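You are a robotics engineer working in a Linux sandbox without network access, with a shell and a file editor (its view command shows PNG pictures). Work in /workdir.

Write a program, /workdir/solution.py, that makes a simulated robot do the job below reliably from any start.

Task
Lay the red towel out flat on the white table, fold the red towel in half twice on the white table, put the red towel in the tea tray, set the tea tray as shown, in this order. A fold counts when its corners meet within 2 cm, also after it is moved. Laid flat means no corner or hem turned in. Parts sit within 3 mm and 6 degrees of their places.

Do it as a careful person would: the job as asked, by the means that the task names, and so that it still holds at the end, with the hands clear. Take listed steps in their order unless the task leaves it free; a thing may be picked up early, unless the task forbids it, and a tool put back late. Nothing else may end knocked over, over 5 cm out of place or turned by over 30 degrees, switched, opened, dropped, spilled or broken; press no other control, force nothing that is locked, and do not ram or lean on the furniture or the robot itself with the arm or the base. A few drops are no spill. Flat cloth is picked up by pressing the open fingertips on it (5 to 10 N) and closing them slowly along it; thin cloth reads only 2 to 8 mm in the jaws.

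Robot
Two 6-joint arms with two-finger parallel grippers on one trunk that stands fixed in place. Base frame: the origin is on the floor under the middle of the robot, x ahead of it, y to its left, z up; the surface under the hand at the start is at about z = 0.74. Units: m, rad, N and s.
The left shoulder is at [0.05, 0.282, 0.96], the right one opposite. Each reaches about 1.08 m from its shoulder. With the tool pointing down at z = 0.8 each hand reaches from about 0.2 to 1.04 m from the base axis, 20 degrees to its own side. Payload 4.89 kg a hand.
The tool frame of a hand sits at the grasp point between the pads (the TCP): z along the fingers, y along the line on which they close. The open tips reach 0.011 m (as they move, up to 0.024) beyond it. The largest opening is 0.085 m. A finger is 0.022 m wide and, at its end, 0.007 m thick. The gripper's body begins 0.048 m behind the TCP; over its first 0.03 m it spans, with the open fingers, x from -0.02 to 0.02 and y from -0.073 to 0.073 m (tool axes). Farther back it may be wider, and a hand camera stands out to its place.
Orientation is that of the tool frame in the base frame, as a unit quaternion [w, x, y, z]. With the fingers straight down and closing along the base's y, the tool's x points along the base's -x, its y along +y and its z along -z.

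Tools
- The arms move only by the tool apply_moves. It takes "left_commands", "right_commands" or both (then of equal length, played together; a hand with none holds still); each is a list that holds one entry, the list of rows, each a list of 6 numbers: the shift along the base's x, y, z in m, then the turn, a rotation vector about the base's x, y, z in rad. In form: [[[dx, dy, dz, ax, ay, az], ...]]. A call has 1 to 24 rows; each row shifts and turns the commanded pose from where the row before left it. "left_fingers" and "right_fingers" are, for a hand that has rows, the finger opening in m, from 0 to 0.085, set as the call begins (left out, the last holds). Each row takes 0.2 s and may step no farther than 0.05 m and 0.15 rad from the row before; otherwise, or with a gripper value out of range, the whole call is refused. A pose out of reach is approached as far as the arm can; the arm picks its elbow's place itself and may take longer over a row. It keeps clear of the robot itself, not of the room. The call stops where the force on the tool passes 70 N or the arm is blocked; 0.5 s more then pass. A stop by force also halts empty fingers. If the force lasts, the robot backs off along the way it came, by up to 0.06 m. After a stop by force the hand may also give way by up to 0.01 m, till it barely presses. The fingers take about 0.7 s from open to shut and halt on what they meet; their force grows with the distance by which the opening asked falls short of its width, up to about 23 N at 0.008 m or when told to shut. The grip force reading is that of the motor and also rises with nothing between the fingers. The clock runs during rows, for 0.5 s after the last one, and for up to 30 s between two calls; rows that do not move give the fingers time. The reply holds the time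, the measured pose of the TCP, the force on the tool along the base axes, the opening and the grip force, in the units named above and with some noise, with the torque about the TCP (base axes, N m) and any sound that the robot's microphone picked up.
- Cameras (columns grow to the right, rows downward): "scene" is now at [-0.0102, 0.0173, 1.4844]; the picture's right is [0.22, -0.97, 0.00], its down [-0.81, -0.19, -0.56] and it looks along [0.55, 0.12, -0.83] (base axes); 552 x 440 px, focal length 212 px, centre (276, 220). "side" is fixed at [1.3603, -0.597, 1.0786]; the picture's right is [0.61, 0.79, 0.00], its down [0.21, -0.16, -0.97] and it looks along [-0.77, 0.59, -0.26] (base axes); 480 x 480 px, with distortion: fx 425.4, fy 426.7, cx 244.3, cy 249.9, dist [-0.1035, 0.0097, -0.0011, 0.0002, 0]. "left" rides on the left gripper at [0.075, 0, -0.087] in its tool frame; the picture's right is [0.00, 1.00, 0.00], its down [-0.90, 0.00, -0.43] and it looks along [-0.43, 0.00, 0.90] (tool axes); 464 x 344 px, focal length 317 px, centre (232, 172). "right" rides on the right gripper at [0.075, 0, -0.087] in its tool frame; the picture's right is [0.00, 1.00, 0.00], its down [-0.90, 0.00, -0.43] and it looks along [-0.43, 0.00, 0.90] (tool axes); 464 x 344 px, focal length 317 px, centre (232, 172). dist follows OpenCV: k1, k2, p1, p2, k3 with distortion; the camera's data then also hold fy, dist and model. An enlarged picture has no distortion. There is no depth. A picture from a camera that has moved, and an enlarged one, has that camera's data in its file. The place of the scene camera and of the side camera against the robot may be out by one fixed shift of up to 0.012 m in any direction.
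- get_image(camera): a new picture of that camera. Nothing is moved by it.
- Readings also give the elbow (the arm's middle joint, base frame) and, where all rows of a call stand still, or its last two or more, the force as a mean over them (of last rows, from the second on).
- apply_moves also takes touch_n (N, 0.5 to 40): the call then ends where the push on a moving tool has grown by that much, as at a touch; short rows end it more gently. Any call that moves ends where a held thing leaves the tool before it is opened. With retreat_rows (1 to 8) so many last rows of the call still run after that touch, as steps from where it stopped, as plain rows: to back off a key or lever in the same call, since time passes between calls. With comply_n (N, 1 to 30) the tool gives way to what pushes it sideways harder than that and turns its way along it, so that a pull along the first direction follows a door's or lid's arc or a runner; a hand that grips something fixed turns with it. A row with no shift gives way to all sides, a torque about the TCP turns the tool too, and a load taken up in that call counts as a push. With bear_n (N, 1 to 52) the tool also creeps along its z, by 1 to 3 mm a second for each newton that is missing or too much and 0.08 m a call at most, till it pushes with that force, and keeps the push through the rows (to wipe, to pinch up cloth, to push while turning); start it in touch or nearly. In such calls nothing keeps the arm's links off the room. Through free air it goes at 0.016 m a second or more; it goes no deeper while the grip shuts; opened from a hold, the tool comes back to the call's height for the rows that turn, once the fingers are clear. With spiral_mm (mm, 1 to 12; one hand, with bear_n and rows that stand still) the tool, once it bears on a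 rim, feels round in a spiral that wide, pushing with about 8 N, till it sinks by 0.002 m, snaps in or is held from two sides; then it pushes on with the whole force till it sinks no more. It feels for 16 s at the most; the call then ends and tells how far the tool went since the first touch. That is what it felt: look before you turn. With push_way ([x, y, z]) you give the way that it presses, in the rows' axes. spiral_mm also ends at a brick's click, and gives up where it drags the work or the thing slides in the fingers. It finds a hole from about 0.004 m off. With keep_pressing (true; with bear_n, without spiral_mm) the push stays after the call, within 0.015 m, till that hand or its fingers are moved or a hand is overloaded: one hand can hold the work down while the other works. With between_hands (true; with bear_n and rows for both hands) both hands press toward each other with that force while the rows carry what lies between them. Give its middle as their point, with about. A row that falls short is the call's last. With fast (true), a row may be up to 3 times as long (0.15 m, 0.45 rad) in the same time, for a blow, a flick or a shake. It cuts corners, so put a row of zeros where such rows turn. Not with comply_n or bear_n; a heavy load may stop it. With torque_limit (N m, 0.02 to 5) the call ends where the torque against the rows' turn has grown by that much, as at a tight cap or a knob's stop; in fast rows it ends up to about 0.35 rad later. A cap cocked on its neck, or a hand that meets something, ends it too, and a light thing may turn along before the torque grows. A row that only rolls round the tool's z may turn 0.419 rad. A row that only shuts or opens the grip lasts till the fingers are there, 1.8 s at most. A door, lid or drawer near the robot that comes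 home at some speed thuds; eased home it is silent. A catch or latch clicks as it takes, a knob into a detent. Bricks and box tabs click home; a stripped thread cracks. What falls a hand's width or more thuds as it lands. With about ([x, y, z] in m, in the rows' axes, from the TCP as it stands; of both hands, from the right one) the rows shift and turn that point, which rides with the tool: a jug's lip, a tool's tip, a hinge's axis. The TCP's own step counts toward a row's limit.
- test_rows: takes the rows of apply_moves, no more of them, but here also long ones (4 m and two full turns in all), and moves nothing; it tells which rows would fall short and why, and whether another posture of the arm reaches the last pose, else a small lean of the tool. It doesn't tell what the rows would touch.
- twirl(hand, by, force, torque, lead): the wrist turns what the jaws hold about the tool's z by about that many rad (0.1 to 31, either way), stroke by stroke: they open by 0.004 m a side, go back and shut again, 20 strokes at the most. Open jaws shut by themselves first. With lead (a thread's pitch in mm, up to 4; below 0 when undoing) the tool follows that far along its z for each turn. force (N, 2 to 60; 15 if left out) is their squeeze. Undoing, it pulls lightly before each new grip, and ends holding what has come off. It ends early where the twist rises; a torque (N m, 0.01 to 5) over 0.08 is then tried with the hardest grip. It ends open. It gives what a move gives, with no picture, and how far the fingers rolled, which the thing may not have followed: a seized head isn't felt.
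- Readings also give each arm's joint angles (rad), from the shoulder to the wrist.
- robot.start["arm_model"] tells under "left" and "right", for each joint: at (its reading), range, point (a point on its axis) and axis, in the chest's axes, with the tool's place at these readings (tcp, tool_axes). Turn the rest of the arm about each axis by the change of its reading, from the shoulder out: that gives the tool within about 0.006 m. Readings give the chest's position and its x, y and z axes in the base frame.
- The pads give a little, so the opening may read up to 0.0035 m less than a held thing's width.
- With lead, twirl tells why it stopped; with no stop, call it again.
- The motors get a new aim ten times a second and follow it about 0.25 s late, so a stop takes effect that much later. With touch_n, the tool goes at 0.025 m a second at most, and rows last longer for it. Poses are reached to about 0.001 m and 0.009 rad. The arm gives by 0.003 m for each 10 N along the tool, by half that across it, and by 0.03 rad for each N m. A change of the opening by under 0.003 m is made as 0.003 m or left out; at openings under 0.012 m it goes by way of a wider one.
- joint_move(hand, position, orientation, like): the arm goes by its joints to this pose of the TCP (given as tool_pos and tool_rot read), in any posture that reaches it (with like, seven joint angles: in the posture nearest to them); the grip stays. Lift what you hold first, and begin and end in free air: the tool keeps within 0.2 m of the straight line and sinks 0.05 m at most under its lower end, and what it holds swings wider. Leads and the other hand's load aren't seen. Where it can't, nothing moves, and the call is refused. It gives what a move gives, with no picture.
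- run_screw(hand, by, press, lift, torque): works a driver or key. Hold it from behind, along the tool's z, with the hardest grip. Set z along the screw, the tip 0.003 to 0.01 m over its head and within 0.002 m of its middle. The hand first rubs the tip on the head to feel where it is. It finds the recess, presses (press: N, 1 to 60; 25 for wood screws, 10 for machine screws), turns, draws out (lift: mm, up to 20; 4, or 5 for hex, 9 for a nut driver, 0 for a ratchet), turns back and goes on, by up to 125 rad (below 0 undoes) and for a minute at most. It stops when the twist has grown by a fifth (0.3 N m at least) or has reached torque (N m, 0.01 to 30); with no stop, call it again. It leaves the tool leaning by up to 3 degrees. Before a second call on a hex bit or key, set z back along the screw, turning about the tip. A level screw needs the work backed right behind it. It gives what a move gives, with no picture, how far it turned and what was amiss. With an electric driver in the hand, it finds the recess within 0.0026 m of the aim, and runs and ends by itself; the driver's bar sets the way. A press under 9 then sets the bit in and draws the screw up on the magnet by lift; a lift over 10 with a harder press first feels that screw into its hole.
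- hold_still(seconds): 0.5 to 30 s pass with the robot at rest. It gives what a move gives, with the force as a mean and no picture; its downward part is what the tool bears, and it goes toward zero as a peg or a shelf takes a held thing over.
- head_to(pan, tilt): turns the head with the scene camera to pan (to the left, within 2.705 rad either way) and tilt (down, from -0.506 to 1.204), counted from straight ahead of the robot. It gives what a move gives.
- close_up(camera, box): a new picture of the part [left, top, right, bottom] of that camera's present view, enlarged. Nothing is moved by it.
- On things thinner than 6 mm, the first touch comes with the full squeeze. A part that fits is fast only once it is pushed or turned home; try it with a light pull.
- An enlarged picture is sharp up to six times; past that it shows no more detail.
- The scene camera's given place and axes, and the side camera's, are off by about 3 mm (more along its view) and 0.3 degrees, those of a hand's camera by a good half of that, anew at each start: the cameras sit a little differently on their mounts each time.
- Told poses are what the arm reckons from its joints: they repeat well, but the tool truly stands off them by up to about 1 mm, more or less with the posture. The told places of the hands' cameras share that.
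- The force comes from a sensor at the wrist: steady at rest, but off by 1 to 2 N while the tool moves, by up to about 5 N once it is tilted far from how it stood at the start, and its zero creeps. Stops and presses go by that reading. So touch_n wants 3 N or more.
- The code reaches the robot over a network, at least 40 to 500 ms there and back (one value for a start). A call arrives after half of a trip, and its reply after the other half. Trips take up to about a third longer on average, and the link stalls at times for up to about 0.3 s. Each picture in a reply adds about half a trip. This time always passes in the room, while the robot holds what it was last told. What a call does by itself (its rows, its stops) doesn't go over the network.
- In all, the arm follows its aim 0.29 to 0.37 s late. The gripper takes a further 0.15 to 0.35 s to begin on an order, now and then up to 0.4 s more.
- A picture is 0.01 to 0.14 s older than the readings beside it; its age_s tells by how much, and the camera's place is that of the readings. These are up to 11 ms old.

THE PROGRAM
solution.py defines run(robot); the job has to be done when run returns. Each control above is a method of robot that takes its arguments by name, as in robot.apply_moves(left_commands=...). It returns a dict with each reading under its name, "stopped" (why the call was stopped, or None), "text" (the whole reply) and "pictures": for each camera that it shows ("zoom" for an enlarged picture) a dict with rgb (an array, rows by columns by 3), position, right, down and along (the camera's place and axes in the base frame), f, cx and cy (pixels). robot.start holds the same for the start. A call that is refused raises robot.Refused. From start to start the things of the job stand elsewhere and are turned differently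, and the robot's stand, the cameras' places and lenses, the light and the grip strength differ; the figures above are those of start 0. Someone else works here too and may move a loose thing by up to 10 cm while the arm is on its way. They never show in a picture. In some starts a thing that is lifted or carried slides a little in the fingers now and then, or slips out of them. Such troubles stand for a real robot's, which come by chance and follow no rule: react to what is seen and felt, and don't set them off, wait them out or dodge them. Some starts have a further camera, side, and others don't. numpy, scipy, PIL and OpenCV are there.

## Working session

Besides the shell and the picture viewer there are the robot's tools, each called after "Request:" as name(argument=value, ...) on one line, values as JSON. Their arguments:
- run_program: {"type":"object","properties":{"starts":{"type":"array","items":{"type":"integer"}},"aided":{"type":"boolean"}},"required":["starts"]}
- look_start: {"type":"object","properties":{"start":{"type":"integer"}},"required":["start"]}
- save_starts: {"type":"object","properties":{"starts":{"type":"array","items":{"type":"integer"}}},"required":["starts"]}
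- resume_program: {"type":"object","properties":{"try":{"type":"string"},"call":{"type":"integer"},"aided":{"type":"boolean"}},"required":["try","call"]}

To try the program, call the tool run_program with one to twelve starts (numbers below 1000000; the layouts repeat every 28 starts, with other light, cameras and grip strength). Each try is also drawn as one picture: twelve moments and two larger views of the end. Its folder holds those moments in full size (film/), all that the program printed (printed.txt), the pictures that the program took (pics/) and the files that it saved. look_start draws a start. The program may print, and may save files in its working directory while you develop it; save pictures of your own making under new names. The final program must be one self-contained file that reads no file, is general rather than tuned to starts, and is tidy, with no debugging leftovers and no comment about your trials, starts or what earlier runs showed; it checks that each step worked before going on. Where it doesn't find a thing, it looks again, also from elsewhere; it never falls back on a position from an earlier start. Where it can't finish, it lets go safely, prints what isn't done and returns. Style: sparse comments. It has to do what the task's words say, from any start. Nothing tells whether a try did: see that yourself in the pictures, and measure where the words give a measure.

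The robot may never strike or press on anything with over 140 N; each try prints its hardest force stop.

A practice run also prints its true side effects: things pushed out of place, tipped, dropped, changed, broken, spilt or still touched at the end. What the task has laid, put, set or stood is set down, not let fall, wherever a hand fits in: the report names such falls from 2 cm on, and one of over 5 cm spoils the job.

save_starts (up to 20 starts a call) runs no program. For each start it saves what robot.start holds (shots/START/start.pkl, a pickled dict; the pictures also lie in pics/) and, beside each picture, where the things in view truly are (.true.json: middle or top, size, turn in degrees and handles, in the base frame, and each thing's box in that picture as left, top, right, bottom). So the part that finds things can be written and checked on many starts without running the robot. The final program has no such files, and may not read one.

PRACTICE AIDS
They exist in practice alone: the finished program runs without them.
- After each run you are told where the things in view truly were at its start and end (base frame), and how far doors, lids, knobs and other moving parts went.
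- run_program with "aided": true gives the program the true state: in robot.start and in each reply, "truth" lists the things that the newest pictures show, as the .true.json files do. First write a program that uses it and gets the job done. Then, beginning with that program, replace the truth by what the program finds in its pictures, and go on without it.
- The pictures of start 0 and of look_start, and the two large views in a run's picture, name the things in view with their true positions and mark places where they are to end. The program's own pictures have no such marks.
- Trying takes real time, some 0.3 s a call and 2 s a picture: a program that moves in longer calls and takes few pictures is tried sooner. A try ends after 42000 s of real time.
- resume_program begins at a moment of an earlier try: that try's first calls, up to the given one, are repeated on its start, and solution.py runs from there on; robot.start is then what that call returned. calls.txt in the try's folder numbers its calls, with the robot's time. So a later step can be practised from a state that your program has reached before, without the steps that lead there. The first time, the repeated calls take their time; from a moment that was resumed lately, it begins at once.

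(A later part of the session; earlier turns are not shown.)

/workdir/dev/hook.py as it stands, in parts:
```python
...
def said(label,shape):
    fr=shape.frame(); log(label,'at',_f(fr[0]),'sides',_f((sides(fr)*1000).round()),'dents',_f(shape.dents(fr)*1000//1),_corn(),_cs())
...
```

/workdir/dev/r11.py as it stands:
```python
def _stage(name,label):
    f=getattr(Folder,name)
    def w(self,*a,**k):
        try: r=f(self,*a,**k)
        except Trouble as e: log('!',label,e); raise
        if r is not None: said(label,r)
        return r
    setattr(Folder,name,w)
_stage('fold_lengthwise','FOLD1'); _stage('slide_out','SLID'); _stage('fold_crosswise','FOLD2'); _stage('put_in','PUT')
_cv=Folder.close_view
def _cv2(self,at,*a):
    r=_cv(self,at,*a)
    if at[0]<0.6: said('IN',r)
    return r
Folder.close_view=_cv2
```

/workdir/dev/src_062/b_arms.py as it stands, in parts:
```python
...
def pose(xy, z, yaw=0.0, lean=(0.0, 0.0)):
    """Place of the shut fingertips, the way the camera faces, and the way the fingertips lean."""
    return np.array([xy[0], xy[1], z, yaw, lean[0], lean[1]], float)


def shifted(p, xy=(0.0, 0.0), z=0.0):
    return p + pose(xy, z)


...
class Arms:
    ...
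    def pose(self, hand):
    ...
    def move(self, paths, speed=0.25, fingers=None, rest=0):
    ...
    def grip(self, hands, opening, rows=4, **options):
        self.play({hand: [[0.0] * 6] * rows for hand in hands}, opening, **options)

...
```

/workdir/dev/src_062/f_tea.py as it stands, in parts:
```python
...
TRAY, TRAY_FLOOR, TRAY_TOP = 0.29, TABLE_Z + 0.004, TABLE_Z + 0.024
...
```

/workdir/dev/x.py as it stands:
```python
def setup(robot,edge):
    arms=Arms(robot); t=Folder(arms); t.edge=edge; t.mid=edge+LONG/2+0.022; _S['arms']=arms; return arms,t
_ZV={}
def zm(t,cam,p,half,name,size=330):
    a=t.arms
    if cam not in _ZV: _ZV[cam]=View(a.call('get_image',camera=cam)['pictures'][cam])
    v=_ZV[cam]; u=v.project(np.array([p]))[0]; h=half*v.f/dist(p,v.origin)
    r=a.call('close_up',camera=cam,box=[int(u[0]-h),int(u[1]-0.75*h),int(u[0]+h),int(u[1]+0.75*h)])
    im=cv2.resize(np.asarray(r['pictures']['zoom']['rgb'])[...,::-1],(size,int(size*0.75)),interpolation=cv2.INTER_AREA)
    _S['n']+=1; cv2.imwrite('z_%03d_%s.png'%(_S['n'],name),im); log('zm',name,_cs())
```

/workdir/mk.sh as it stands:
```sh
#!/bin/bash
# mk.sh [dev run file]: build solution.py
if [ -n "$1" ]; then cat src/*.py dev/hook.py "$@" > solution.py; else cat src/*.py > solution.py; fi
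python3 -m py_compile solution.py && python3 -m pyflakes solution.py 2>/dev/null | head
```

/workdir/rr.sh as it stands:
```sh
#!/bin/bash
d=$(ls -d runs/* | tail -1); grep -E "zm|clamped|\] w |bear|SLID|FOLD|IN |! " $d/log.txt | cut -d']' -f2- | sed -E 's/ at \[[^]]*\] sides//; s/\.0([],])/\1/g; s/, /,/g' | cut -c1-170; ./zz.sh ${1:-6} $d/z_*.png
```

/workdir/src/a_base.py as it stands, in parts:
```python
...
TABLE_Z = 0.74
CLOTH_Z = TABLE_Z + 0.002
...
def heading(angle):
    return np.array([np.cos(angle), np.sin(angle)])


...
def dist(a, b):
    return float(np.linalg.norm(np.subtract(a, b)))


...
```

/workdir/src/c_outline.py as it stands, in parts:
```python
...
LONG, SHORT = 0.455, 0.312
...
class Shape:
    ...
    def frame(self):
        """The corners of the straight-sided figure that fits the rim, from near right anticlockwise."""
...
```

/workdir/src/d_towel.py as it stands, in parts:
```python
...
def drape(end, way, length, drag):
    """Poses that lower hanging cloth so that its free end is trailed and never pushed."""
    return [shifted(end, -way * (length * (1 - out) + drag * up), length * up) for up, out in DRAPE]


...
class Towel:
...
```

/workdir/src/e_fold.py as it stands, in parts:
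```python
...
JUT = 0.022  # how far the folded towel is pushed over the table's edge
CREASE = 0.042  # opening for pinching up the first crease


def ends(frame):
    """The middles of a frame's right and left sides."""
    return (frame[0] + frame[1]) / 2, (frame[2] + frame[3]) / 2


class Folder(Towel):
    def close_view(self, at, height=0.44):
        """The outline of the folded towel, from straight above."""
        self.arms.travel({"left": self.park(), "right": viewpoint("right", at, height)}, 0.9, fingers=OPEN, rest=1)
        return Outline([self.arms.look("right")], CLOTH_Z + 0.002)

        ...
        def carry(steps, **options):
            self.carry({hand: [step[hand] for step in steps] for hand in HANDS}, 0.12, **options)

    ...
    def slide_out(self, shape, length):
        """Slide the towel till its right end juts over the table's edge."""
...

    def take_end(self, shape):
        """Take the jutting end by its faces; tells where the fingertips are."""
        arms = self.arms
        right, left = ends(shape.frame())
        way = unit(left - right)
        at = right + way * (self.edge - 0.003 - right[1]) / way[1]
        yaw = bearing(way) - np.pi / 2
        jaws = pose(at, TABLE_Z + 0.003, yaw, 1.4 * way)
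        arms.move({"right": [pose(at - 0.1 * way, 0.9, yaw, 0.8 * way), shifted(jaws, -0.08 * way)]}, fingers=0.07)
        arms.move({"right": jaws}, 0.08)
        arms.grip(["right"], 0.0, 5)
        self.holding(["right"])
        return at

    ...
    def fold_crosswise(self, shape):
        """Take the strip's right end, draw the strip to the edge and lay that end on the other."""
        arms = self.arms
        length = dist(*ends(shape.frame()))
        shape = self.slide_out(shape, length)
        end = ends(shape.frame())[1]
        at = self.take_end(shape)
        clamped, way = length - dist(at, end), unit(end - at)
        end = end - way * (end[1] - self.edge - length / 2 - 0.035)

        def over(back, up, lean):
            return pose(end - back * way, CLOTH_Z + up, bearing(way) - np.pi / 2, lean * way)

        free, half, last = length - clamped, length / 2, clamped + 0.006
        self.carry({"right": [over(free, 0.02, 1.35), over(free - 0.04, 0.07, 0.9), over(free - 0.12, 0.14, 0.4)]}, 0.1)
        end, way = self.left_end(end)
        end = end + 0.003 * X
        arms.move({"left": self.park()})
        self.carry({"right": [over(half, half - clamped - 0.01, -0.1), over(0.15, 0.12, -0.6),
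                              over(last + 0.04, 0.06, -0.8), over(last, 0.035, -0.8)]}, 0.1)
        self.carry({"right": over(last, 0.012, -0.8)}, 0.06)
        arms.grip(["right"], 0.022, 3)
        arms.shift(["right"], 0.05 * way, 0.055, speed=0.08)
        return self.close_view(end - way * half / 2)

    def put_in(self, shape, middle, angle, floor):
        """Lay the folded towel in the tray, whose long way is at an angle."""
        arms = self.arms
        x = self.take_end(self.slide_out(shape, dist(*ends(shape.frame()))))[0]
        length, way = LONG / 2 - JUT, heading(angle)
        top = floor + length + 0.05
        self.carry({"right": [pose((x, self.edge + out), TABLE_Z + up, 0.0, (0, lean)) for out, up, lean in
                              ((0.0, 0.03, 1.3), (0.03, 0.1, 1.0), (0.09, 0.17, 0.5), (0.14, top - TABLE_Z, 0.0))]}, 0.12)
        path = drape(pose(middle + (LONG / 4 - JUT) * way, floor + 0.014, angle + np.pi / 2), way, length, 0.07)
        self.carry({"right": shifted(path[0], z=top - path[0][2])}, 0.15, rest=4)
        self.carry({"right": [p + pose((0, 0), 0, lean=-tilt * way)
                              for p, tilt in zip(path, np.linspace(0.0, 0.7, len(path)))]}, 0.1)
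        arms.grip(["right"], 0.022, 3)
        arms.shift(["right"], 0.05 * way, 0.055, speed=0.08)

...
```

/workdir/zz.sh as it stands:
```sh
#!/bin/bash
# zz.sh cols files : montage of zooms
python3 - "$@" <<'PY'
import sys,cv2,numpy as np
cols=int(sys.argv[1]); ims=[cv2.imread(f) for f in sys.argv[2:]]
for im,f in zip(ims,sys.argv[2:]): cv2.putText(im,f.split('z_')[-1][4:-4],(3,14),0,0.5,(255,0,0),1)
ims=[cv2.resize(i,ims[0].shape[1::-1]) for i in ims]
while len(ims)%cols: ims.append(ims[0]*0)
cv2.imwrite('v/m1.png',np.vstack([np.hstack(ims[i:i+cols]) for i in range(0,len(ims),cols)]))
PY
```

```bash
cd /workdir; ./rr.sh 6; for n in 067 068 069; do echo == $n; grep -E "zm|clamped|\] w |SLID|base|side|flat|steep" runs/${n}_*/log.txt | grep -v " zm " | cut -d']' -f2- | cut -c1-150; done; which gcc cc g++; python3 -c "import mujoco" 
```

```text
 SLID [157,456,154,462] dents [1,1,4,1] top 0.752 D 454 457 4 4 455 456 (884,162,1) (880,164,1) (885,-293,1) (889,-292,2)
 bear [0.813,-0.235,0.729] [-1.5,-0.6,4.3] None
 bear [0.813,-0.245,0.729] [-0.1,1.2,4.4] None
 SLID [156,452,155,453] dents [0,2,4,1] top 0.752 D 453 454 4 7 452 455 (883,152,1) (879,154,1) (885,-300,-9) (889,-301,-3)
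 w 0.0025
 clamped 0.017451452643950927
 zm base1 (894,-26,1) (890,-23,1) (886,-78,83) (892,-80,81)
 zm base2 (894,-26,1) (890,-23,1) (885,-39,60) (891,-40,57)
 zm base3 (894,-26,1) (890,-23,1) (885,-37,36) (891,-38,33)
 zm flat1 (894,-26,1) (890,-23,1) (881,-55,95) (889,-57,92)
 zm flat2 (894,-26,1) (890,-23,1) (879,-37,62) (886,-40,61)
 zm flat3 (892,-27,1) (889,-24,2) (880,-32,36) (887,-34,35)
 zm steep1 (893,-26,1) (889,-23,1) (890,-70,90) (896,-67,86)
 zm steep2 (893,-26,1) (889,-24,1) (890,-53,56) (896,-49,51)
 zm steep3 (893,-27,1) (889,-24,1) (889,-47,34) (894,-41,28)
 zm base1 (893,-27,1) (889,-24,1) (886,-79,82) (892,-78,78)
 zm base2 (893,-27,1) (889,-24,1) (885,-39,59) (892,-39,56)
 zm base3 (893,-27,1) (889,-24,1) (884,-39,36) (891,-35,31)
== 067
 SLID at [0.735, -0.298] sides [157.0, 456.0, 154.0, 462.0] dents [1.0, 2.0, 3.0, 0.0] top 0.752 D 454 457 4 4 455 456 (884,162,1) (880,164,1) (885,-2
 w 0.0025
 clamped 0.006527105629134888
 base top 0.771 D 81 21 4 56 25 78
 side top 0.778 D 31 9 5 28 11 31
 flat top 0.771 D 55 14 3 40 17 53
 steep top 0.766 D 60 19 4 38 22 57
== 068
 SLID at [0.735, -0.298] sides [157.0, 456.0, 154.0, 463.0] dents [1.0, 2.0, 4.0, 1.0] top 0.752 D 454 457 4 4 455 456 (884,162,1) (880,164,1) (885,-2
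 ! SLID the towel does not slide to the table's edge
== 069
 SLID at [0.735, -0.298] sides [157.0, 456.0, 154.0, 462.0] dents [1.0, 1.0, 4.0, 1.0] top 0.752 D 454 457 4 4 455 456 (884,162,1) (880,164,1) (885,-2
 SLID at [0.734, -0.288] sides [157.0, 428.0, 154.0, 428.0] dents [1.0, 1.0, 4.0, 0.0] top 0.752 D 442 441 4 8 438 445 (883,138,1) (879,141,1) (884,-3
 w 0.0025
 clamped 0.029996186593895635
 base top 0.78 D 56 240 8 212 232 57
 flat top 0.781 D 56 238 8 219 231 57
 steep top 0.776 D 57 237 8 200 230 60
 base top 0.779 D 57 235 8 206 228 59which: no gcc in (/usr/local/sbin:/usr/local/bin:/usr/sbin:/usr/bin:/sbin:/bin)
which: no cc in (/usr/local/sbin:/usr/local/bin:/usr/sbin:/usr/bin:/sbin:/bin)
which: no g++ in (/usr/local/sbin:/usr/local/bin:/usr/sbin:/usr/bin:/sbin:/bin)
```

View /workdir/v/m1.png

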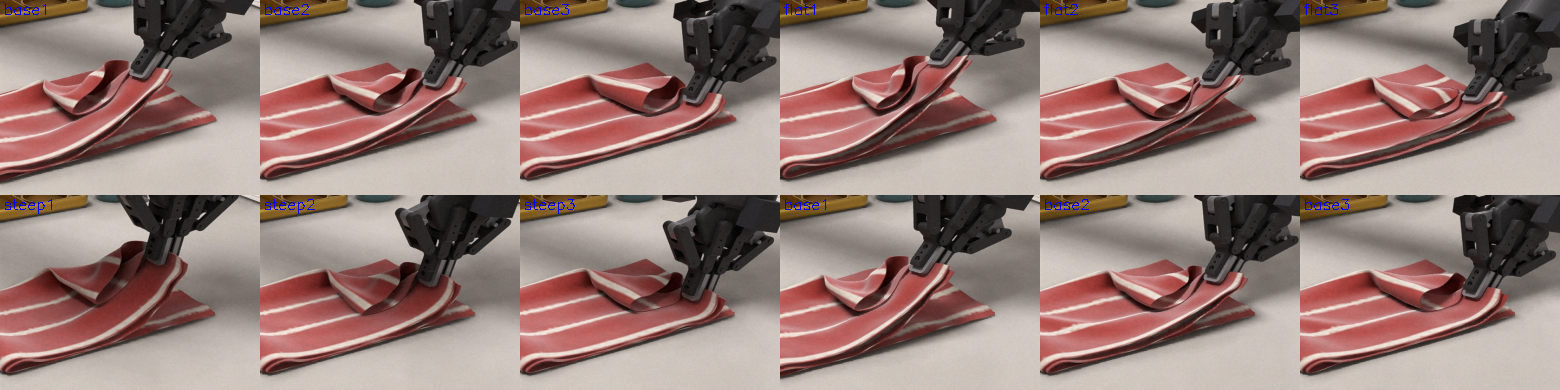

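```bash
cd /workdir; cat src/f_tea.py
```

```text
# ---------------------------------------------------------------- seeing the tea set

TRAY, TRAY_FLOOR, TRAY_TOP = 0.29, TABLE_Z + 0.004, TABLE_Z + 0.024
# circle: height and radius of its plainest edge; hold: the fingertips' height on it; seated: its foot's z in place
Kind = namedtuple("Kind", "name circle radius tall hold seated")
Thing = namedtuple("Thing", "kind at")
HOLDER = Kind("glass holder", (0.028, 0.0227), 0.024, 0.03, 0.010, TRAY_FLOOR)
GLASS = Kind("tea glass", (0.079, 0.024), 0.025, 0.08, 0.05, TRAY_FLOOR + 0.005)
SHAKER = Kind("sugar shaker", (0.047, 0.025), 0.028, 0.064, 0.019, TRAY_FLOOR)
FALLEN = Kind("fallen glass", None, 0.045, 0.05, 0.008, None)
RING = Kind("ring", (0.008, 0.027), 0.029, 0.01, None, TRAY_FLOOR)
WIDE_RING = RING._replace(circle=(0.008, 0.031))
COUNT = {HOLDER: 3, GLASS: 3, SHAKER: 1}
RINGS = np.array([[-0.105, 0.101], [-0.04, 0.101], [0.025, 0.101], [0.099, 0.101]])  # from the tray's middle
TOWEL_BAY = np.array([0.0, -0.043])


def stencil(size, grid):
    """Offsets from the middle cell of a patch of the grid."""
    reach = int(size / grid.step)
    return np.moveaxis(np.mgrid[-reach:reach + 1, -reach:reach + 1], 0, -1) * grid.step


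def likeness(views, kind, grid, base):
    """For each cell, how well the edges in the views run along the circle of a thing standing there."""
    height, radius = kind.circle
    points = grid.points(base + height)
    edges, count = 0.0, 0.0
    for view in views:
        image = np.sqrt(view.sample(view.rgb, points) + 20)
        gx, gy = (ndimage.gaussian_filter(image, (0.8, 0.8, 0), order=o) for o in ((1, 0, 0), (0, 1, 0)))
        sees = ndimage.binary_erosion(view.sees(points), iterations=3)
        edges = edges + sees * ((gx + 1j * gy) ** 2).sum(2) / ((gx ** 2 + gy ** 2).sum(2) + 0.015)
        count = count + sees
    offsets = stencil(radius + 0.004, grid) @ [1, 1j]
    ring = np.exp(-((abs(offsets) - radius) / grid.step) ** 2)
    kernel = ring / ring.sum() * np.exp(-2j * np.angle(offsets))
    return signal.fftconvolve(edges / np.maximum(count, min(2, len(views))), kernel, "same").real


def peak(score, grid):
    """The place and the value of a score's summit."""
    top = np.array(np.unravel_index(score.argmax(), score.shape))
    low = np.maximum(top - 3, 0)
    patch = score[low[0]:top[0] + 4, low[1]:top[1] + 4]
    return grid.place(low + ndimage.center_of_mass(np.maximum(patch - score.max() + 0.15, 0))), float(score.max())


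def golden(r, g, b):
    return (g - b > 0.28 * (r + 20)) & (g > 0.6 * r)


def teal(r, g, b):
    return np.minimum(g, b) > 1.3 * r + 6


def crimson(r, g, b):
    return (r > 1.4 * np.maximum(g, b) + 8) & (g < 1.3 * b + 10)


def pale_blue(r, g, b):
    return (np.minimum(g, b) > 1.02 * r + 1) & (g < 1.3 * r)


def share(views, grid, z, colour):
    """For each cell, the share of the views that see it in a colour."""
    points = grid.points(z)
    sees = [view.sees(points) for view in views]
    hits = [seen & colour(*np.moveaxis(view.sample(view.rgb, points), 2, 0)) for view, seen in zip(views, sees)]
    return (np.sum(hits, 0) / np.maximum(np.sum(sees, 0), 1)).astype(np.float32)


def beyond_tray(offsets, angle):
    """How far outside the tray's rim places lie, given from its middle."""
    return abs(offsets @ turn(z=angle)[:2, :2]).max(-1) - TRAY / 2


def find_tray(views, grid):
    """The middle of the golden square and the bearing of one of its sides."""
    gold = share(views, grid, TRAY_TOP - 0.003, golden)

    def fit(angle):
        out = beyond_tray(stencil(0.75 * TRAY, grid), angle)
        band = -np.sign(out) * (abs(out) < 0.008)
        return *peak(signal.fftconvolve(gold, 2 * band / abs(band).sum(), "same"), grid), angle

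    angle = max(map(fit, np.linspace(-0.8, 0.8, 33)), key=lambda f: f[1])[2]
    middle, score, angle = max(map(fit, angle + np.linspace(-0.04, 0.04, 9)), key=lambda f: f[1])
    if score < 0.25:
        raise Trouble("the tray is not in sight")
    return middle, angle


def find_things(views, grid, middle, angle):
    cells = grid.points(0)[..., :2]
    on_tray = beyond_tray(cells - middle, angle) < 0
    scores = {kind: np.where(on_tray, likeness(views, kind, grid, kind.seated), likeness(views, kind, grid, TABLE_Z))
              for kind in (GLASS, SHAKER, HOLDER)}
    scores[SHAKER] += np.minimum(cv2.blur(share(views, grid, TABLE_Z + 0.03, teal), (61, 61)), 0.05) * 6 - 0.25
    scores[HOLDER] -= 0.5 * cv2.blur(share(views, grid, TABLE_Z + 0.03, golden), (31, 31))
    things = []
    for kind, score in scores.items():
        for _ in range(COUNT[kind]):
            for other in things:
                score[np.linalg.norm(cells - other.at, axis=2) < 0.04] = 0
            if score.max() > 0.52:
                things.append(Thing(kind, peak(score, grid)[0]))
    return things


def find_fallen(views, grid):
    """The red band of a glass that lies on its side and the bearing of its rim, if there is one."""
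    band, body, rim = (share(views, grid, TABLE_Z + 0.035, colour) for colour in (crimson, pale_blue, golden))

    def fit(angle):
        along, across = np.moveaxis(stencil(0.06, grid) @ turn(z=angle)[:2, :2], 2, 0)

        def mean(image, middle, half):
            part = (abs(across) < 0.014) & (abs(along + middle) < half)
            return np.maximum(signal.fftconvolve(image, part / part.sum(), "same"), 0)

        score = np.cbrt(mean(band, 0, 0.003) * mean(body, -0.026, 0.018) * mean(body, 0.015, 0.007))
        return *peak(score * (0.8 + 0.2 * mean(rim, 0.029, 0.003)), grid), angle

    at, score, angle = max(map(fit, np.arange(-np.pi, np.pi, 0.1)), key=lambda f: f[1])
    return (at, angle) if score > 0.4 else None


# ---------------------------------------------------------------- setting the tray

Job = namedtuple("Job", "kind ring seat")
JOBS = [Job(HOLDER, k, RING) for k in range(3)] + [Job(GLASS, k, HOLDER) for k in range(3)] + [Job(SHAKER, 3, WIDE_RING)]
OVER_ALL = TABLE_Z + 0.11


def off_line(point, a, b):
    along = np.clip((point - a) @ (b - a) / max(dist(a, b) ** 2, 1e-9), 0, 1)
    return dist(point, a + along * (b - a))


class TeaSet:
    """The right hand's work at the tray."""

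    def __init__(self, arms, edge):
        self.arms, self.edge = arms, edge
        self.middle = self.angle = None
        self.things, self.fallen = [], None
        self.bias = np.zeros(2)  # of the hand camera, at yaw 0
        self.done = []

    def on_tray(self, offset, angle=None):
        return self.middle + turn(z=self.angle if angle is None else angle)[:2, :2] @ offset

    def floor(self, at):
        return TRAY_FLOOR if beyond_tray(at - self.middle, self.angle) < 0 else TABLE_Z

    def in_place(self, job):
        """Whether the last survey shows the part at its ring; a glass hides its holder."""
        return any(dist(t.at, self.on_tray(RINGS[job.ring])) < 0.012 for t in self.things
                   if t.kind == job.kind or (t.kind, job.kind) == (GLASS, HOLDER))

    def survey(self, aside=0.0):
        """Find the tray and the parts in views along the parts' row and over the tray."""
        arms, views = self.arms, []
        arms.travel({"left": pose((0.85, 0.3), 1.1, lean=(0.3, 0))}, 0.9, fingers=OPEN)
        row = [(x + aside, 0.45, 0.99 + abs(aside)) for x in np.linspace(0.66, 0.3, 5)]
        for x, y, z in row + [(x, 0.3, 1.03) for x in ((0.38, 0.56, 0.7) if aside else (0.38,))]:
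            arms.travel({"right": pose((x, self.edge + y), z, -1.35, (0, 0.12))}, 0.95, fingers=OPEN, rest=1)
            views.append(arms.look("right"))
        coarse = Grid((0.15, self.edge - 0.05), (0.85, self.edge + 0.58), 0.002)
        self.middle, angle = find_tray(views, coarse)
        self.fallen = find_fallen(views, coarse)
        grid = Grid((0.2, self.edge), (0.8, self.edge + 0.58), 0.001)
        angles = wrap(angle + np.arange(4) * np.pi / 2)
        if self.angle is None:
            rings = ndimage.maximum_filter(likeness(views, RING, grid, TRAY_FLOOR), 21)
            self.angle = max(angles, key=lambda a: grid.at(rings, [self.on_tray(r, a) for r in RINGS[:3]]).sum())
        self.angle = min(angles, key=lambda a: abs(wrap(a - self.angle)))
        self.things = [t for t in find_things(views, grid, self.middle, self.angle)
                       if not self.fallen or dist(t.at, self.fallen[0]) > 0.035]
        self.done = [job for job in self.done if self.in_place(job)]

    def take_stock(self):
        """Survey, and again from elsewhere while something is missing."""
        for aside in (0.0, 0.045, -0.02):
            try:
                self.survey(aside)
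            except Trouble as trouble:
                print("Looking again:", trouble)
                continue
            if self.fallen or len(self.things) + sum(job.kind == GLASS for job in self.done) >= len(JOBS):
                return
        if self.middle is None:
            raise Trouble("the tray is not in sight")

    def sight(self, kind, at, base, yaw):
        """The exact middle of a thing that is under the hand."""
        grid = Grid(at - 0.06, at + 0.06, 0.001)
        score = likeness([self.arms.look("right")], kind, grid, base)
        found, score = peak(score * (np.linalg.norm(grid.points(0)[..., :2] - at, axis=2) < 0.024), grid)
        if score < 0.42:
            raise Trouble(f"the {kind.name} is not where it was")
        return found - turn(z=yaw)[:2, :2] @ self.bias

    def pinpoint(self, kind, at, base, yaw):
        for _ in range(2):
            self.arms.travel({"right": pose(at, max(OVER_ALL, base + kind.tall + 0.055), yaw)}, OVER_ALL,
                             fingers=OPEN, rest=2)
            at, before = self.sight(kind, at, base, yaw), at
            if dist(at, before) < 0.012:
                break
        return at

    def calibrate(self):
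        """Find the hand camera's error from two opposite looks at one ring."""
        back, front = (self.pinpoint(RING, self.on_tray(RINGS[2]), TRAY_FLOOR, yaw) for yaw in (np.pi, 0.0))
        if dist(back, front) > 0.016:
            raise Trouble("two looks at a ring disagree")
        self.bias += (front - back) / 2

    def roomy_yaw(self, kind, at, base):
        """The yaw at which the fingers around a part keep clearest of its neighbours."""

        def room(yaw):
            least = 0.012
            for other in self.things:
                rise = TABLE_Z + other.kind.tall + 0.005 - base - kind.hold
                if rise > 0 and dist(other.at, at) > 0.02:
                    hand = np.interp(rise, (0.02, 0.045, 0.07), (0.012, 0.018, 0.022)), \
                        kind.radius + np.interp(rise, (0.02, 0.045, 0.07), (0.018, 0.036, 0.046))
                    beyond = abs((other.at - at) @ turn(z=yaw)[:2, :2]) - hand
                    least = min(least, np.linalg.norm(np.maximum(beyond, 0)) - other.kind.radius)
            return least - 0.002 * abs(yaw - 0.2 * (at[0] < 0.3))

        return max(np.arange(-0.6, 2.6, 0.1), key=room)

    def carry_height(self, kind, start, via, goal):
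        """The least height of a part's foot on a way between two places."""
        height = TRAY_TOP + 0.02
        for other in self.things:
            gap = min(off_line(other.at, start, via), off_line(other.at, via, goal)) - other.kind.radius
            top = TABLE_Z + other.kind.tall + 0.008
            if dist(other.at, start) > 0.02 and gap < 0.08:
                height = max(height, top + 0.008 if gap < kind.radius + 0.012 else top - kind.hold - 0.01)
        return height

    def holding(self, kind):
        least, most = (0.028, 0.052) if kind is FALLEN else (2 * kind.radius - 0.008, 2 * kind.radius + 0.004)
        if not least < self.arms.width("right") < most:
            raise Trouble(f"the {kind.name} is not in the fingers")

    def close_on(self, kind, grasp):
        arms = self.arms
        if arms.feel("right", grasp, 5):
            if arms.pose("right")[2] > grasp[2] + 0.012:
                raise Trouble(f"the fingers met something at the {kind.name}")
            arms.shift(["right"], z=0.002)
        arms.grip(["right"], 0.0, 4)
        self.holding(kind)

    def pick(self, part):
        arms, kind, base = self.arms, part.kind, self.floor(part.at)
        if any(dist(part.at, self.on_tray(ring)) < 0.012 for ring in RINGS):
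            base = kind.seated
        yaw = self.roomy_yaw(kind, part.at, base)
        at = self.pinpoint(kind, part.at, base, yaw)
        arms.move({"right": pose(at, OVER_ALL - 0.018, yaw)}, 0.15, fingers=2 * kind.radius + 0.014)
        low = pose(at, base + kind.tall + 0.012, yaw)
        if arms.pose("right")[2] > low[2] + 0.005 and arms.feel("right", low, 5):
            raise Trouble(f"the fingers met something over the {kind.name}")
        if dist(self.sight(kind, at, base, yaw), at) > 0.005:
            raise Trouble(f"the {kind.name} has moved")
        self.close_on(kind, pose(at, base + kind.hold, yaw))
        self.things = [t for t in self.things if t is not part]
        return at

    def set_down(self, kind, at, base, rim, yaw):
        """Lower the held part past a rim till it stands; tells whether it got down to its base."""
        arms = self.arms

        def lack():
            return arms.pose("right")[2] - kind.hold - base

        arms.move({"right": pose(at, rim + kind.hold + 0.012, yaw)}, 0.1, rest=1)
        self.holding(kind)
        arms.feel("right", pose(at, base + kind.hold - 0.012, yaw), 4, 0.012)
        if lack() > 0.004 and rim > base:
            arms.grip(["right"], None, 4, bear_n=8, spiral_mm=4)
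        return lack() < max(0.004, (rim - base) / 2)

    def open_hand(self):
        arms = self.arms
        arms.grip(["right"], min(arms.width("right") + 0.011, OPEN), 3)
        arms.move({"right": shifted(arms.pose("right"), z=0.03)}, 0.08)

    def release(self, kind, at):
        self.open_hand()
        self.things.append(Thing(kind, at))
        return self.things[-1]

    def carry(self, kind, start, goal, yaw):
        """Bring the held part over a place, going round tall things rather than over them."""
        here = self.arms.pose("right")
        vias = [(start + goal) / 2] + [np.array([goal[0], y]) for y in np.linspace(goal[1], start[1], 5)[1:]]
        via = min(vias, key=lambda via: self.carry_height(kind, start, via, goal))
        z = self.carry_height(kind, start, via, goal) + kind.hold
        self.arms.move({"right": [pose(here, z, here[3]), pose(via, z, (here[3] + yaw) / 2), pose(goal, z, yaw)]}, 0.12)
        self.holding(kind)

    def take_fallen(self, at, angle):
        """Grip a lying glass at its waist; tells whether its rim is on the camera's side."""
        arms = self.arms
        pan = arm_span("right", pose(at, OVER_ALL))[1]

        def facing(rim_side):
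            return pan + np.clip(wrap(angle + np.pi * rim_side - pan), -2.85, 2.85)

        rim_side = at[1] - 0.11 * np.sin(facing(True)) < self.edge + 0.54
        for z in (OVER_ALL + 0.02, OVER_ALL - 0.015):
            arms.travel({"right": pose(at, z, facing(rim_side))}, z, fingers=OPEN, rest=2)
            found = find_fallen([arms.look("right")], Grid(at - 0.1, at + 0.1, 0.002))
            if not found:
                raise Trouble("the fallen glass is not where it was")
            at, angle = found
        waist = at - 0.012 * heading(angle)
        arms.move({"right": pose(waist, OVER_ALL - 0.02, facing(rim_side))}, 0.1, fingers=0.058)
        self.close_on(FALLEN, pose(waist, self.floor(waist) + FALLEN.hold, facing(rim_side)))
        return rim_side

    def stand_up(self):
        """Carry the fallen glass to the table's edge and stand it there with the hand level."""
        arms = self.arms
        spot = np.array([max(0.7, self.middle[0] + 0.28), self.edge + 0.065])
        if not self.take_fallen(*self.fallen):
            self.carry(FALLEN, arms.pose("right")[:2], spot + 0.1 * Y, np.pi)
            self.set_down(FALLEN, spot + 0.1 * Y, TABLE_Z, TABLE_Z, np.pi)
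            self.open_hand()
            self.take_fallen(spot + 0.1 * Y, np.pi)
        self.carry(FALLEN, arms.pose("right")[:2], spot, -np.pi / 2)
        level = pose(spot, TABLE_Z + 0.036, -np.pi / 2, (0, 1.52))
        arms.move({"right": [pose(spot, TABLE_Z + 0.07, -np.pi / 2, (0, 0.6)), shifted(level, z=0.025)]}, 0.1, rest=2)
        self.holding(FALLEN)
        arms.feel("right", shifted(level, z=-0.012), 3, 0.012)
        arms.grip(["right"], 0.07, 4)
        arms.move({"right": [shifted(level, -0.07 * Y), pose(spot - 0.07 * Y, 0.92, -np.pi / 2, (0, 0.7)),
                             pose(spot, 0.92, -np.pi / 2)]}, 0.12)
        self.things.append(Thing(GLASS, spot - 0.014 * Y))

    def set_aside(self, kind, start):
        """Stand the held part on a free patch of the table."""
        spots = [np.array([x, self.edge + 0.42]) for x in np.arange(0.3, 0.7, 0.02)]
        spot = max(spots, key=lambda at: min([0.1, beyond_tray(at - self.middle, self.angle) + 0.04]
                                             + [dist(at, t.at) for t in self.things]) - 0.01 * dist(at, start))
        yaw = self.roomy_yaw(kind, spot, TABLE_Z)
        self.carry(kind, start, spot, yaw)
        self.set_down(kind, spot, TABLE_Z, TABLE_Z, yaw)
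        return self.release(kind, spot)

    def bring(self, job):
        kind, seat = job.kind, self.on_tray(RINGS[job.ring])
        taken = [self.on_tray(RINGS[other.ring]) for other in self.done if other.kind == kind]
        free = [t for t in self.things if t.kind == kind and all(dist(t.at, at) > 0.02 for at in taken)]
        if not free:
            raise Trouble(f"no {kind.name} is in sight")
        part = min(free, key=lambda t: dist(t.at, seat) + 2 * abs(t.at[1] - seat[1]))
        if dist(part.at, seat) < 0.05:
            part = self.set_aside(kind, self.pick(part))
        yaw = wrap(2 * self.angle) / 2
        seat = self.pinpoint(job.seat, seat, TRAY_FLOOR, yaw)
        for allowed in (0.0018, 0.0025, 0.003):
            self.carry(kind, self.pick(part), seat, yaw)
            if not self.set_down(kind, seat, kind.seated, TRAY_FLOOR + job.seat.tall, yaw):
                self.set_aside(kind, seat)
                raise Trouble(f"the {kind.name} did not go into its place")
            part = self.release(kind, seat)
            miss = self.pinpoint(kind, seat, kind.seated, yaw) - seat
            if np.linalg.norm(miss) < 0.003:
                self.bias[1] += 0.5 * miss @ left_of(heading(yaw))
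            if np.linalg.norm(miss) < allowed:
                return
        raise Trouble(f"the {kind.name} is off its place")

    def set_tray(self):
        """Bring the parts that are not in place, till a survey shows them all there."""
        for _ in range(8):
            self.take_stock()
            if len(self.done) == len(JOBS):
                return
            try:
                if not self.bias.any():
                    self.calibrate()
                if self.fallen:
                    self.stand_up()
                for job in JOBS:
                    if job not in self.done:
                        self.bring(job)
                        self.done.append(job)
            except Trouble as trouble:
                print("Trying again:", trouble)
                self.open_hand()
        raise Trouble("these are not in place: " + ", ".join(job.kind.name for job in JOBS if job not in self.done))
```

```bash
cd /workdir; python3 - <<'EOF'
import re
s=open('src/e_fold.py').read()
s=s.replace('''CREASE = 0.042  # opening for pinching up the first crease
''','''CREASE = 0.042  # opening for pinching up the first crease
HEMWARD = 0.014  # the strip's end is held nearer to its loose hems, which sag more than its crease
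''')
s=s.replace('''    def take_end(self, shape):
        """Take the jutting end by its faces; tells where the fingertips are."""
        arms = self.arms
        right, left = ends(shape.frame())
''','''    def take_end(self, shape, aside=0.0):
        """Take the jutting end by its faces; tells where the fingertips are."""
        arms = self.arms
        right, left = ends(shape.frame() + aside * X)
''')
s=s.replace('''        end = ends(shape.frame())[1]
        at = self.take_end(shape)
''','''        end = ends(shape.frame())[1] + HEMWARD * X
        at = self.take_end(shape, HEMWARD)
''')
s=s.replace("end = end + 0.003 * X","end = end + (HEMWARD + 0.003) * X")
s=s.replace('''    def put_in(self, shape, middle, angle, floor):
        """Lay the folded towel in the tray, whose long way is at an angle."""
        arms = self.arms
        x = self.take_end(self.slide_out(shape, dist(*ends(shape.frame()))))[0]
        length, way = LONG / 2 - JUT, heading(angle)
        top = floor + length + 0.05
        self.carry({"right": [pose((x, self.edge + out), TABLE_Z + up, 0.0, (0, lean)) for out, up, lean in
                              ((0.0, 0.03, 1.3), (0.03, 0.1, 1.0), (0.09, 0.17, 0.5), (0.14, top - TABLE_Z, 0.0))]}, 0.12)
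''','''    def hang(self, shape):
        """Take the folded towel by its fold and lift it till it hangs; tells where it lay along x."""
        x = self.take_end(self.slide_out(shape, dist(*ends(shape.frame()))))[0]
        self.carry({"right": [pose((x, self.edge + out), TABLE_Z + up, 0.0, (0, lean)) for out, up, lean in
                              ((0.0, 0.03, 1.3), (0.03, 0.1, 1.0), (0.09, 0.17, 0.5), (0.14, 0.26, 0.0))]}, 0.12)
        return x

    def settle(self, shape):
        """Let tucked corners fall out by hanging the folded towel, and lay it back."""
        x = self.hang(shape)
        path = drape(pose((x, self.edge - 0.003), CLOTH_Z + 0.003), -Y, LONG / 2 - JUT, 0.1)
        self.carry({"right": shifted(path[0], z=0.025)}, rest=4)
        self.carry({"right": [p + pose((0, 0), 0, lean=tilt * Y)
                              for p, tilt in zip(path, np.linspace(0.0, 1.4, len(path)))]}, 0.1)
        self.arms.grip(["right"], 0.05, 3)
        self.arms.move({"right": [shifted(self.arms.pose("right"), -0.06 * Y),
                                  pose((x, self.edge - 0.1), 0.9, 0.0, (0, 0.8))]})
        return self.close_view(np.array([x, self.edge + LONG / 4 - JUT]))

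    def put_in(self, shape, middle, angle, floor):
        """Lay the folded towel in the tray, whose long way is at an angle."""
        arms = self.arms
        self.hang(shape)
        length, way = LONG / 2 - JUT, heading(angle)
        top = floor + length + 0.05
''')
open('src/e_fold.py','w').write(s)
EOF
cat > dev/r16.py <<'EOF'
_stage('settle','SETTLED')
_ca=Towel.carry
ZOOM=[None]
def _ca2(self,paths,*a,**k):
    _ca(self,paths,*a,**k)
    if ZOOM[0]:
        p=self.arms.pose('right'); c=(p[0],p[1],max(0.79,p[2]-0.06)) if p[2]>0.8 else (p[0],p[1]+ZOOM[1][1],0.78)
        if p[2]<0.8: c=(p[0]+ZOOM[1][0],c[1],c[2])
        if p[2]>0.97: c=(p[0],p[1],p[2]-0.12)
        zm(self,'side',c,0.19 if p[2]>0.97 else 0.13,ZOOM[0],260)
Towel.carry=_ca2
def Z(n,dx=0,dy=0): ZOOM[:]=[n,(dx,dy)]
def run(robot):
    arms,t=setup(robot,EDGE)
    shape=t.close_view(np.array([0.81,EDGE+0.2])); said('SLID',shape)
    Z('f2',0,-0.06); shape=t.fold_crosswise(shape); zm(t,'side',(*shape.middle,0.76),0.13,'folded',260)
    Z('settle',0,0.1); shape=t.settle(shape); zm(t,'side',(*shape.middle,0.76),0.13,'settled',260)
    Z('put',-0.1,0); mid=np.array([0.403,EDGE+0.143]); t.put_in(shape,mid,0.0,TRAY_FLOOR+0.002)
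    shape=t.close_view(mid); zm(t,'side',(*shape.middle,0.76),0.13,'in',260)
EDGE=-0.281
EOF
./mk.sh dev/r11.py dev/x.py dev/r16.py; python3 dev/mock.py "
try: run(Mock((0.735,0.89,-0.30,0.155)))
except Trouble as e: print('T',e)
except KeyError as e: print('K',e)" | tail -5; grep -h "TEA tray" runs/066_*/log.txt | cut -c1-80
```

```text
[   1 c18 t31]    stop: touch
[   1 c25 t43]    stop: touch
[   1 c30 t50] ! SLID the towel does not slide to the table's edge
[   1 c30 t50] ! FOLD2 the towel does not slide to the table's edge

[1056 c131 t311] TEA tray [0.398, -0.092] 0.000 gggshhh [0.85, 0.81, 0.79, 0.75,
[ 979 c131 t278] TEA tray [0.392, -0.092] -0.010 gggshhh [0.88, 0.87, 0.85, 0.76
[1621 c182 t444] TEA tray [0.394, -0.095] 0.000 gggshhh [0.84, 0.81, 0.81, 0.82,
[2531 c261 t660] TEA tray [0.395, -0.142] 0.000 gggshhh [0.87, 0.86, 0.84, 0.84,
[1938 c204 t506] TEA tray [0.394, -0.089] 0.000 gggshhh [0.82, 0.81, 0.79, 0.71,
```

Request:
resume_program(try="066_start141", call=156, aided=true)

```text
start 141: the program ran to its end; ended at 525 s after 64 calls; force stops 0; side effects: none; picture: runs/071_start141/film.png
truly, at the start (base frame, m): red towel middle [0.93, -0.049, 0.768], its own corners [[0.955, -0.044, 0.741], [1.036, -0.049, 0.741], [0.87, -0.022, 0.755], [0.772, -0.105, 0.743]], 17% lying open; white table top [0.87, 0.085, 0.74], turned 0.0 degrees; tea tray top [0.395, -0.138, 0.744], turned 0.0 degrees; glass holder middle [0.262, 0.101, 0.755], turned 26.0 degrees; gold-rimmed tea glass middle [0.239, 0.189, 0.78], turned -7.0 degrees; glass holder middle [0.365, 0.111, 0.755], turned 13.0 degrees; gold-rimmed tea glass middle [0.326, 0.189, 0.78], turned -16.0 degrees; glass holder middle [0.444, 0.1, 0.755], turned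 1.0 degrees; gold-rimmed tea glass middle [0.447, 0.19, 0.78], turned 50.0 degrees; sugar shaker middle [0.519, 0.099, 0.772], turned -3.0 degrees; tea tray leaflet middle [0.44, 0.344, 0.873], turned 0.0 degrees; upholstery button middle [0.52, 0.5, 0.806], turned 90.0 degrees; upholstery button middle [0.52, 0.545, 0.806], turned 90.0 degrees; button press lever middle [0.375, 0.582, 1.125], turned to -0.0 degrees (shut 0.0, open 80.0); button press ram middle [0.36, 0.55, 0.896], slid to 0.0 (shut 0.0, open 0.042); fixings tray middle [0.66, 0.57, 0.82], turned 90.0 degrees
truly, at the end (base frame, m): red towel middle [0.403, -0.136, 0.748], its own corners [[0.293, -0.063, 0.745], [0.299, -0.061, 0.745], [0.294, -0.061, 0.748], [0.293, -0.058, 0.746]], 26% lying open; white table top [0.87, 0.085, 0.74], turned 0.0 degrees; tea tray top [0.395, -0.138, 0.744], turned 0.0 degrees; glass holder middle [0.262, 0.101, 0.755], turned 26.0 degrees; gold-rimmed tea glass middle [0.239, 0.189, 0.78], turned -7.0 degrees; glass holder middle [0.365, 0.111, 0.755], turned 13.0 degrees; gold-rimmed tea glass middle [0.326, 0.189, 0.78], turned -16.0 degrees; glass holder middle [0.444, 0.1, 0.755], turned 1.0 degrees; gold-rimmed tea glass middle [0.447, 0.19, 0.78], turned 50.0 degrees; sugar shaker middle [0.519, 0.099, 0.772], turned -3.0 degrees; tea tray leaflet middle [0.44, 0.344, 0.873], turned 0.0 degrees; tea tray middle [0.395, -0.095, 0.752], turned 0.0 degrees; button press lever middle [0.375, 0.582, 1.125], turned to -0.0 degrees (shut 0.0, open 80.0); upholstery button middle [0.52, 0.5, 0.806], turned 90.0 degrees; upholstery button middle [0.52, 0.545, 0.806], turned 90.0 degrees; button press ram middle [0.36, 0.55, 0.896], slid to 0.0 (shut 0.0, open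 0.042)
truly, parts that move: button press lever turns from 0 (shut) to 80 (open) degrees: -0 at the start, -0 to -0 on the way, -0 at the end; button press ram slides from 0 (shut) to 42 (open) mm: 0 at the start, 0 to 0 on the way, 0 at the end
```

```bash
cd /workdir; sed -i 's/grep -E "zm|clamped|\\] w |bear|SLID|FOLD|IN |! "/grep -E "zm|clamped|\\] w |SLID|FOLD|SETT|IN |! "/' rr.sh; ./rr.sh 6
```

```text
 SLID [157,456,154,462] dents [1,2,4,0] top 0.752 D 454 457 4 4 455 456 (884,162,1) (880,164,1) (885,-293,1) (889,-292,2)
 SLID [156,454,153,458] dents [1,2,4,1] top 0.752 D 453 457 5 5 454 456 (883,155,1) (879,158,1) (885,-299,-5) (889,-298,-2)
 zm f2 (885,-28,1) (881,-25,1) (884,-343,157) (889,-340,153)
 zm f2 (885,-28,1) (881,-25,1) (878,-34,42) (835,-42,5)
 zm f2 (885,-28,1) (881,-25,1) (860,-36,12) (836,-43,4)
 FOLD2 [161,227,157,228] dents [6,2,2,1] top 0.772 D 51 19 3 33 21 49 (885,-25,1) (882,-23,1) (867,-30,12) (836,-41,4)
 zm folded (885,-25,1) (882,-23,1) (867,-30,12) (836,-41,4)
 SLID [161,227,157,227] dents [6,3,2,2] top 0.774 D 51 20 3 33 21 49 (886,-75,1) (883,-73,1) (868,-81,12) (837,-91,4)
 zm settle (880,-151,48) (877,-156,50) (872,-135,57) (867,-150,56)
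 zm settle (892,6,44) (889,0,45) (884,22,51) (879,7,51)
 zm settle (884,-74,2) (881,-76,1) (882,-81,6) (884,-75,4)
 SETTLED [155,229,164,228] dents [4,3,9,2] top 0.759 D 2 7 3 6 8 4 (884,-74,2) (881,-76,1) (882,-81,6) (884,-75,4)
 zm settled (884,-74,2) (881,-76,1) (882,-81,6) (884,-75,4)
 SLID [155,229,164,228] dents [4,3,9,2] top 0.759 D 2 7 3 6 8 4 (884,-74,2) (881,-76,1) (882,-81,6) (884,-75,4)
 zm put (884,-156,50) (883,-163,53) (882,-147,56) (886,-156,55)
 zm put (213,-70,51) (219,-69,54) (204,-74,57) (213,-67,55)
 zm put (293,-63,5) (299,-61,5) (294,-61,8) (294,-58,6)
 IN [228,154,229,149] dents [1,1,4,7] top 0.758 D 5 5 6 3 3 6 (293,-63,5) (299,-61,5) (294,-61,8) (293,-58,6)
 zm in (293,-63,5) (299,-61,5) (294,-61,8) (293,-58,6)
```

View /workdir/v/m1.png

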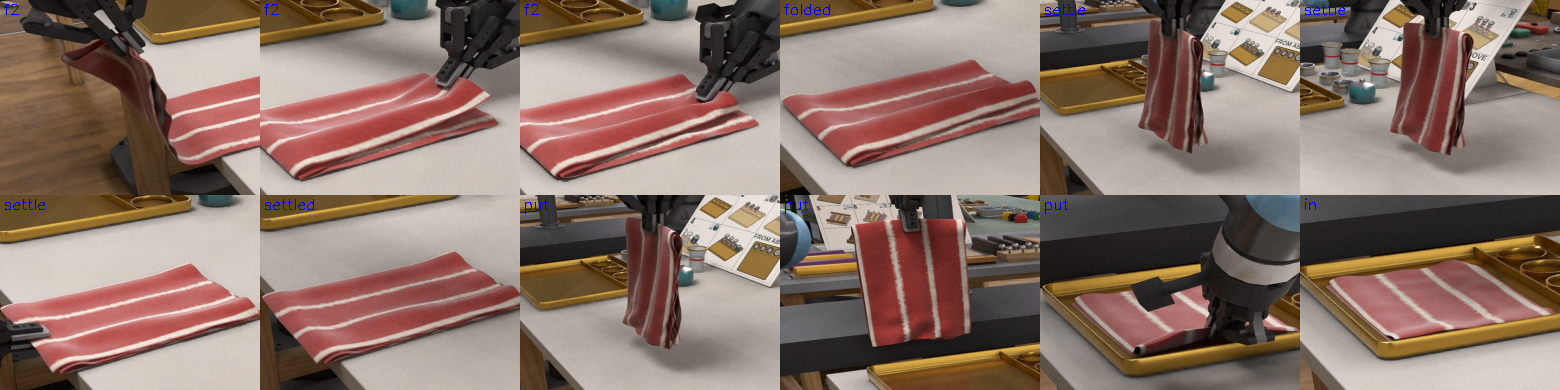

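```bash
cd /workdir; cat > dev/p.py <<'EOF'
HEMWARD=0.026
def run(robot):
    arms,t=setup(robot,EDGE)
    shape=t.close_view(np.array([0.81,EDGE+0.2])); said('SLID',shape)
    Z('f2',0,-0.06); shape=t.fold_crosswise(shape); zm(t,'side',(*shape.middle,0.76),0.13,'folded',260)
    Z(None); shape=t.settle(shape); zm(t,'side',(*shape.middle,0.76),0.13,'settled',260)
    mid=np.array([0.403,EDGE+0.143]); t.put_in(shape,mid,0.0,TRAY_FLOOR+0.002)
    shape=t.close_view(mid); zm(t,'side',(*shape.middle,0.76),0.13,'in',260)
EOF
./mk.sh dev/r11.py dev/x.py dev/r16.py dev/p.py
```

```text
(no output)
```

Request:
resume_program(try="066_start141", call=156, aided=true)

```text
start 141: the program ran to its end; ended at 524 s after 58 calls; force stops 0; side effects: none; picture: runs/072_start141/film.png
truly, at the start (base frame, m): red towel middle [0.93, -0.049, 0.768], its own corners [[0.955, -0.044, 0.741], [1.036, -0.049, 0.741], [0.87, -0.022, 0.755], [0.772, -0.105, 0.743]], 17% lying open; white table top [0.87, 0.085, 0.74], turned 0.0 degrees; tea tray top [0.395, -0.138, 0.744], turned 0.0 degrees; glass holder middle [0.262, 0.101, 0.755], turned 26.0 degrees; gold-rimmed tea glass middle [0.239, 0.189, 0.78], turned -7.0 degrees; glass holder middle [0.365, 0.111, 0.755], turned 13.0 degrees; gold-rimmed tea glass middle [0.326, 0.189, 0.78], turned -16.0 degrees; glass holder middle [0.444, 0.1, 0.755], turned 1.0 degrees; gold-rimmed tea glass middle [0.447, 0.19, 0.78], turned 50.0 degrees; sugar shaker middle [0.519, 0.099, 0.772], turned -3.0 degrees; tea tray leaflet middle [0.44, 0.344, 0.873], turned 0.0 degrees; upholstery button middle [0.52, 0.5, 0.806], turned 90.0 degrees; upholstery button middle [0.52, 0.545, 0.806], turned 90.0 degrees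; button press lever middle [0.375, 0.582, 1.125], turned to -0.0 degrees (shut 0.0, open 80.0); button press ram middle [0.36, 0.55, 0.896], slid to 0.0 (shut 0.0, open 0.042); fixings tray middle [0.66, 0.57, 0.82], turned 90.0 degrees
truly, at the end (base frame, m): red towel middle [0.401, -0.138, 0.747], its own corners [[0.289, -0.069, 0.746], [0.294, -0.072, 0.745], [0.292, -0.06, 0.748], [0.291, -0.059, 0.746]], 27% lying open; white table top [0.87, 0.085, 0.74], turned 0.0 degrees; tea tray top [0.395, -0.138, 0.744], turned 0.0 degrees; glass holder middle [0.262, 0.101, 0.755], turned 26.0 degrees; gold-rimmed tea glass middle [0.239, 0.189, 0.78], turned -7.0 degrees; glass holder middle [0.365, 0.111, 0.755], turned 13.0 degrees; gold-rimmed tea glass middle [0.326, 0.189, 0.78], turned -16.0 degrees; glass holder middle [0.444, 0.1, 0.755], turned 1.0 degrees; gold-rimmed tea glass middle [0.447, 0.19, 0.78], turned 50.0 degrees; sugar shaker middle [0.519, 0.099, 0.772], turned -3.0 degrees; tea tray leaflet middle [0.44, 0.344, 0.873], turned 0.0 degrees; tea tray middle [0.395, -0.095, 0.752], turned 0.0 degrees; button press lever middle [0.375, 0.582, 1.125], turned to -0.0 degrees (shut 0.0, open 80.0); upholstery button middle [0.52, 0.5, 0.806], turned 90.0 degrees; upholstery button middle [0.52, 0.545, 0.806], turned 90.0 degrees; button press ram middle [0.36, 0.55, 0.896], slid to 0.0 (shut 0.0, open 0.042)
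truly, parts that move: button press lever turns from 0 (shut) to 80 (open) degrees: -0 at the start, -0 to -0 on the way, -0 at the end; button press ram slides from 0 (shut) to 42 (open) mm: 0 at the start, 0 to 0 on the way, 0 at the end
```

```bash
cd /workdir; ./rr.sh 6
```

```text
 SLID [157,456,154,462] dents [1,1,4,1] top 0.752 D 454 457 4 4 455 456 (884,162,1) (880,164,1) (885,-293,1) (889,-292,2)
 SLID [156,453,153,459] dents [0,1,4,0] top 0.752 D 453 457 5 5 454 456 (883,155,1) (879,158,1) (885,-299,-5) (889,-298,-2)
 zm f2 (890,-29,1) (886,-26,1) (886,-348,155) (890,-344,152)
 zm f2 (889,-29,1) (886,-26,1) (884,-43,59) (890,-41,46)
 zm f2 (889,-29,1) (886,-26,1) (884,-39,32) (889,-38,24)
 FOLD2 [158,227,164,227] dents [6,0,6,1] top 0.756 D 8 11 4 2 8 12 (890,-25,1) (886,-23,1) (893,-31,6) (895,-31,4)
 zm folded (890,-25,1) (886,-23,1) (893,-31,6) (895,-31,4)
 SLID [160,227,163,227] dents [6,1,5,2] top 0.756 D 8 11 4 2 8 12 (890,-73,1) (886,-71,1) (893,-79,6) (894,-80,4)
 SETTLED [156,231,168,229] dents [6,2,5,2] top 0.755 D 6 9 7 6 12 8 (881,-67,2) (879,-74,1) (887,-77,6) (886,-71,4)
 zm settled (881,-67,2) (879,-74,1) (887,-77,6) (886,-71,4)
 SLID [156,231,168,229] dents [6,2,5,2] top 0.755 D 6 9 7 6 12 8 (881,-67,2) (879,-74,1) (887,-77,6) (886,-71,4)
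 IN [230,152,229,167] dents [7,3,4,8] top 0.758 D 10 12 5 2 9 13 (289,-69,6) (294,-72,5) (292,-60,8) (291,-59,6)
 zm in (289,-69,6) (294,-72,5) (292,-60,8) (291,-59,6)
```

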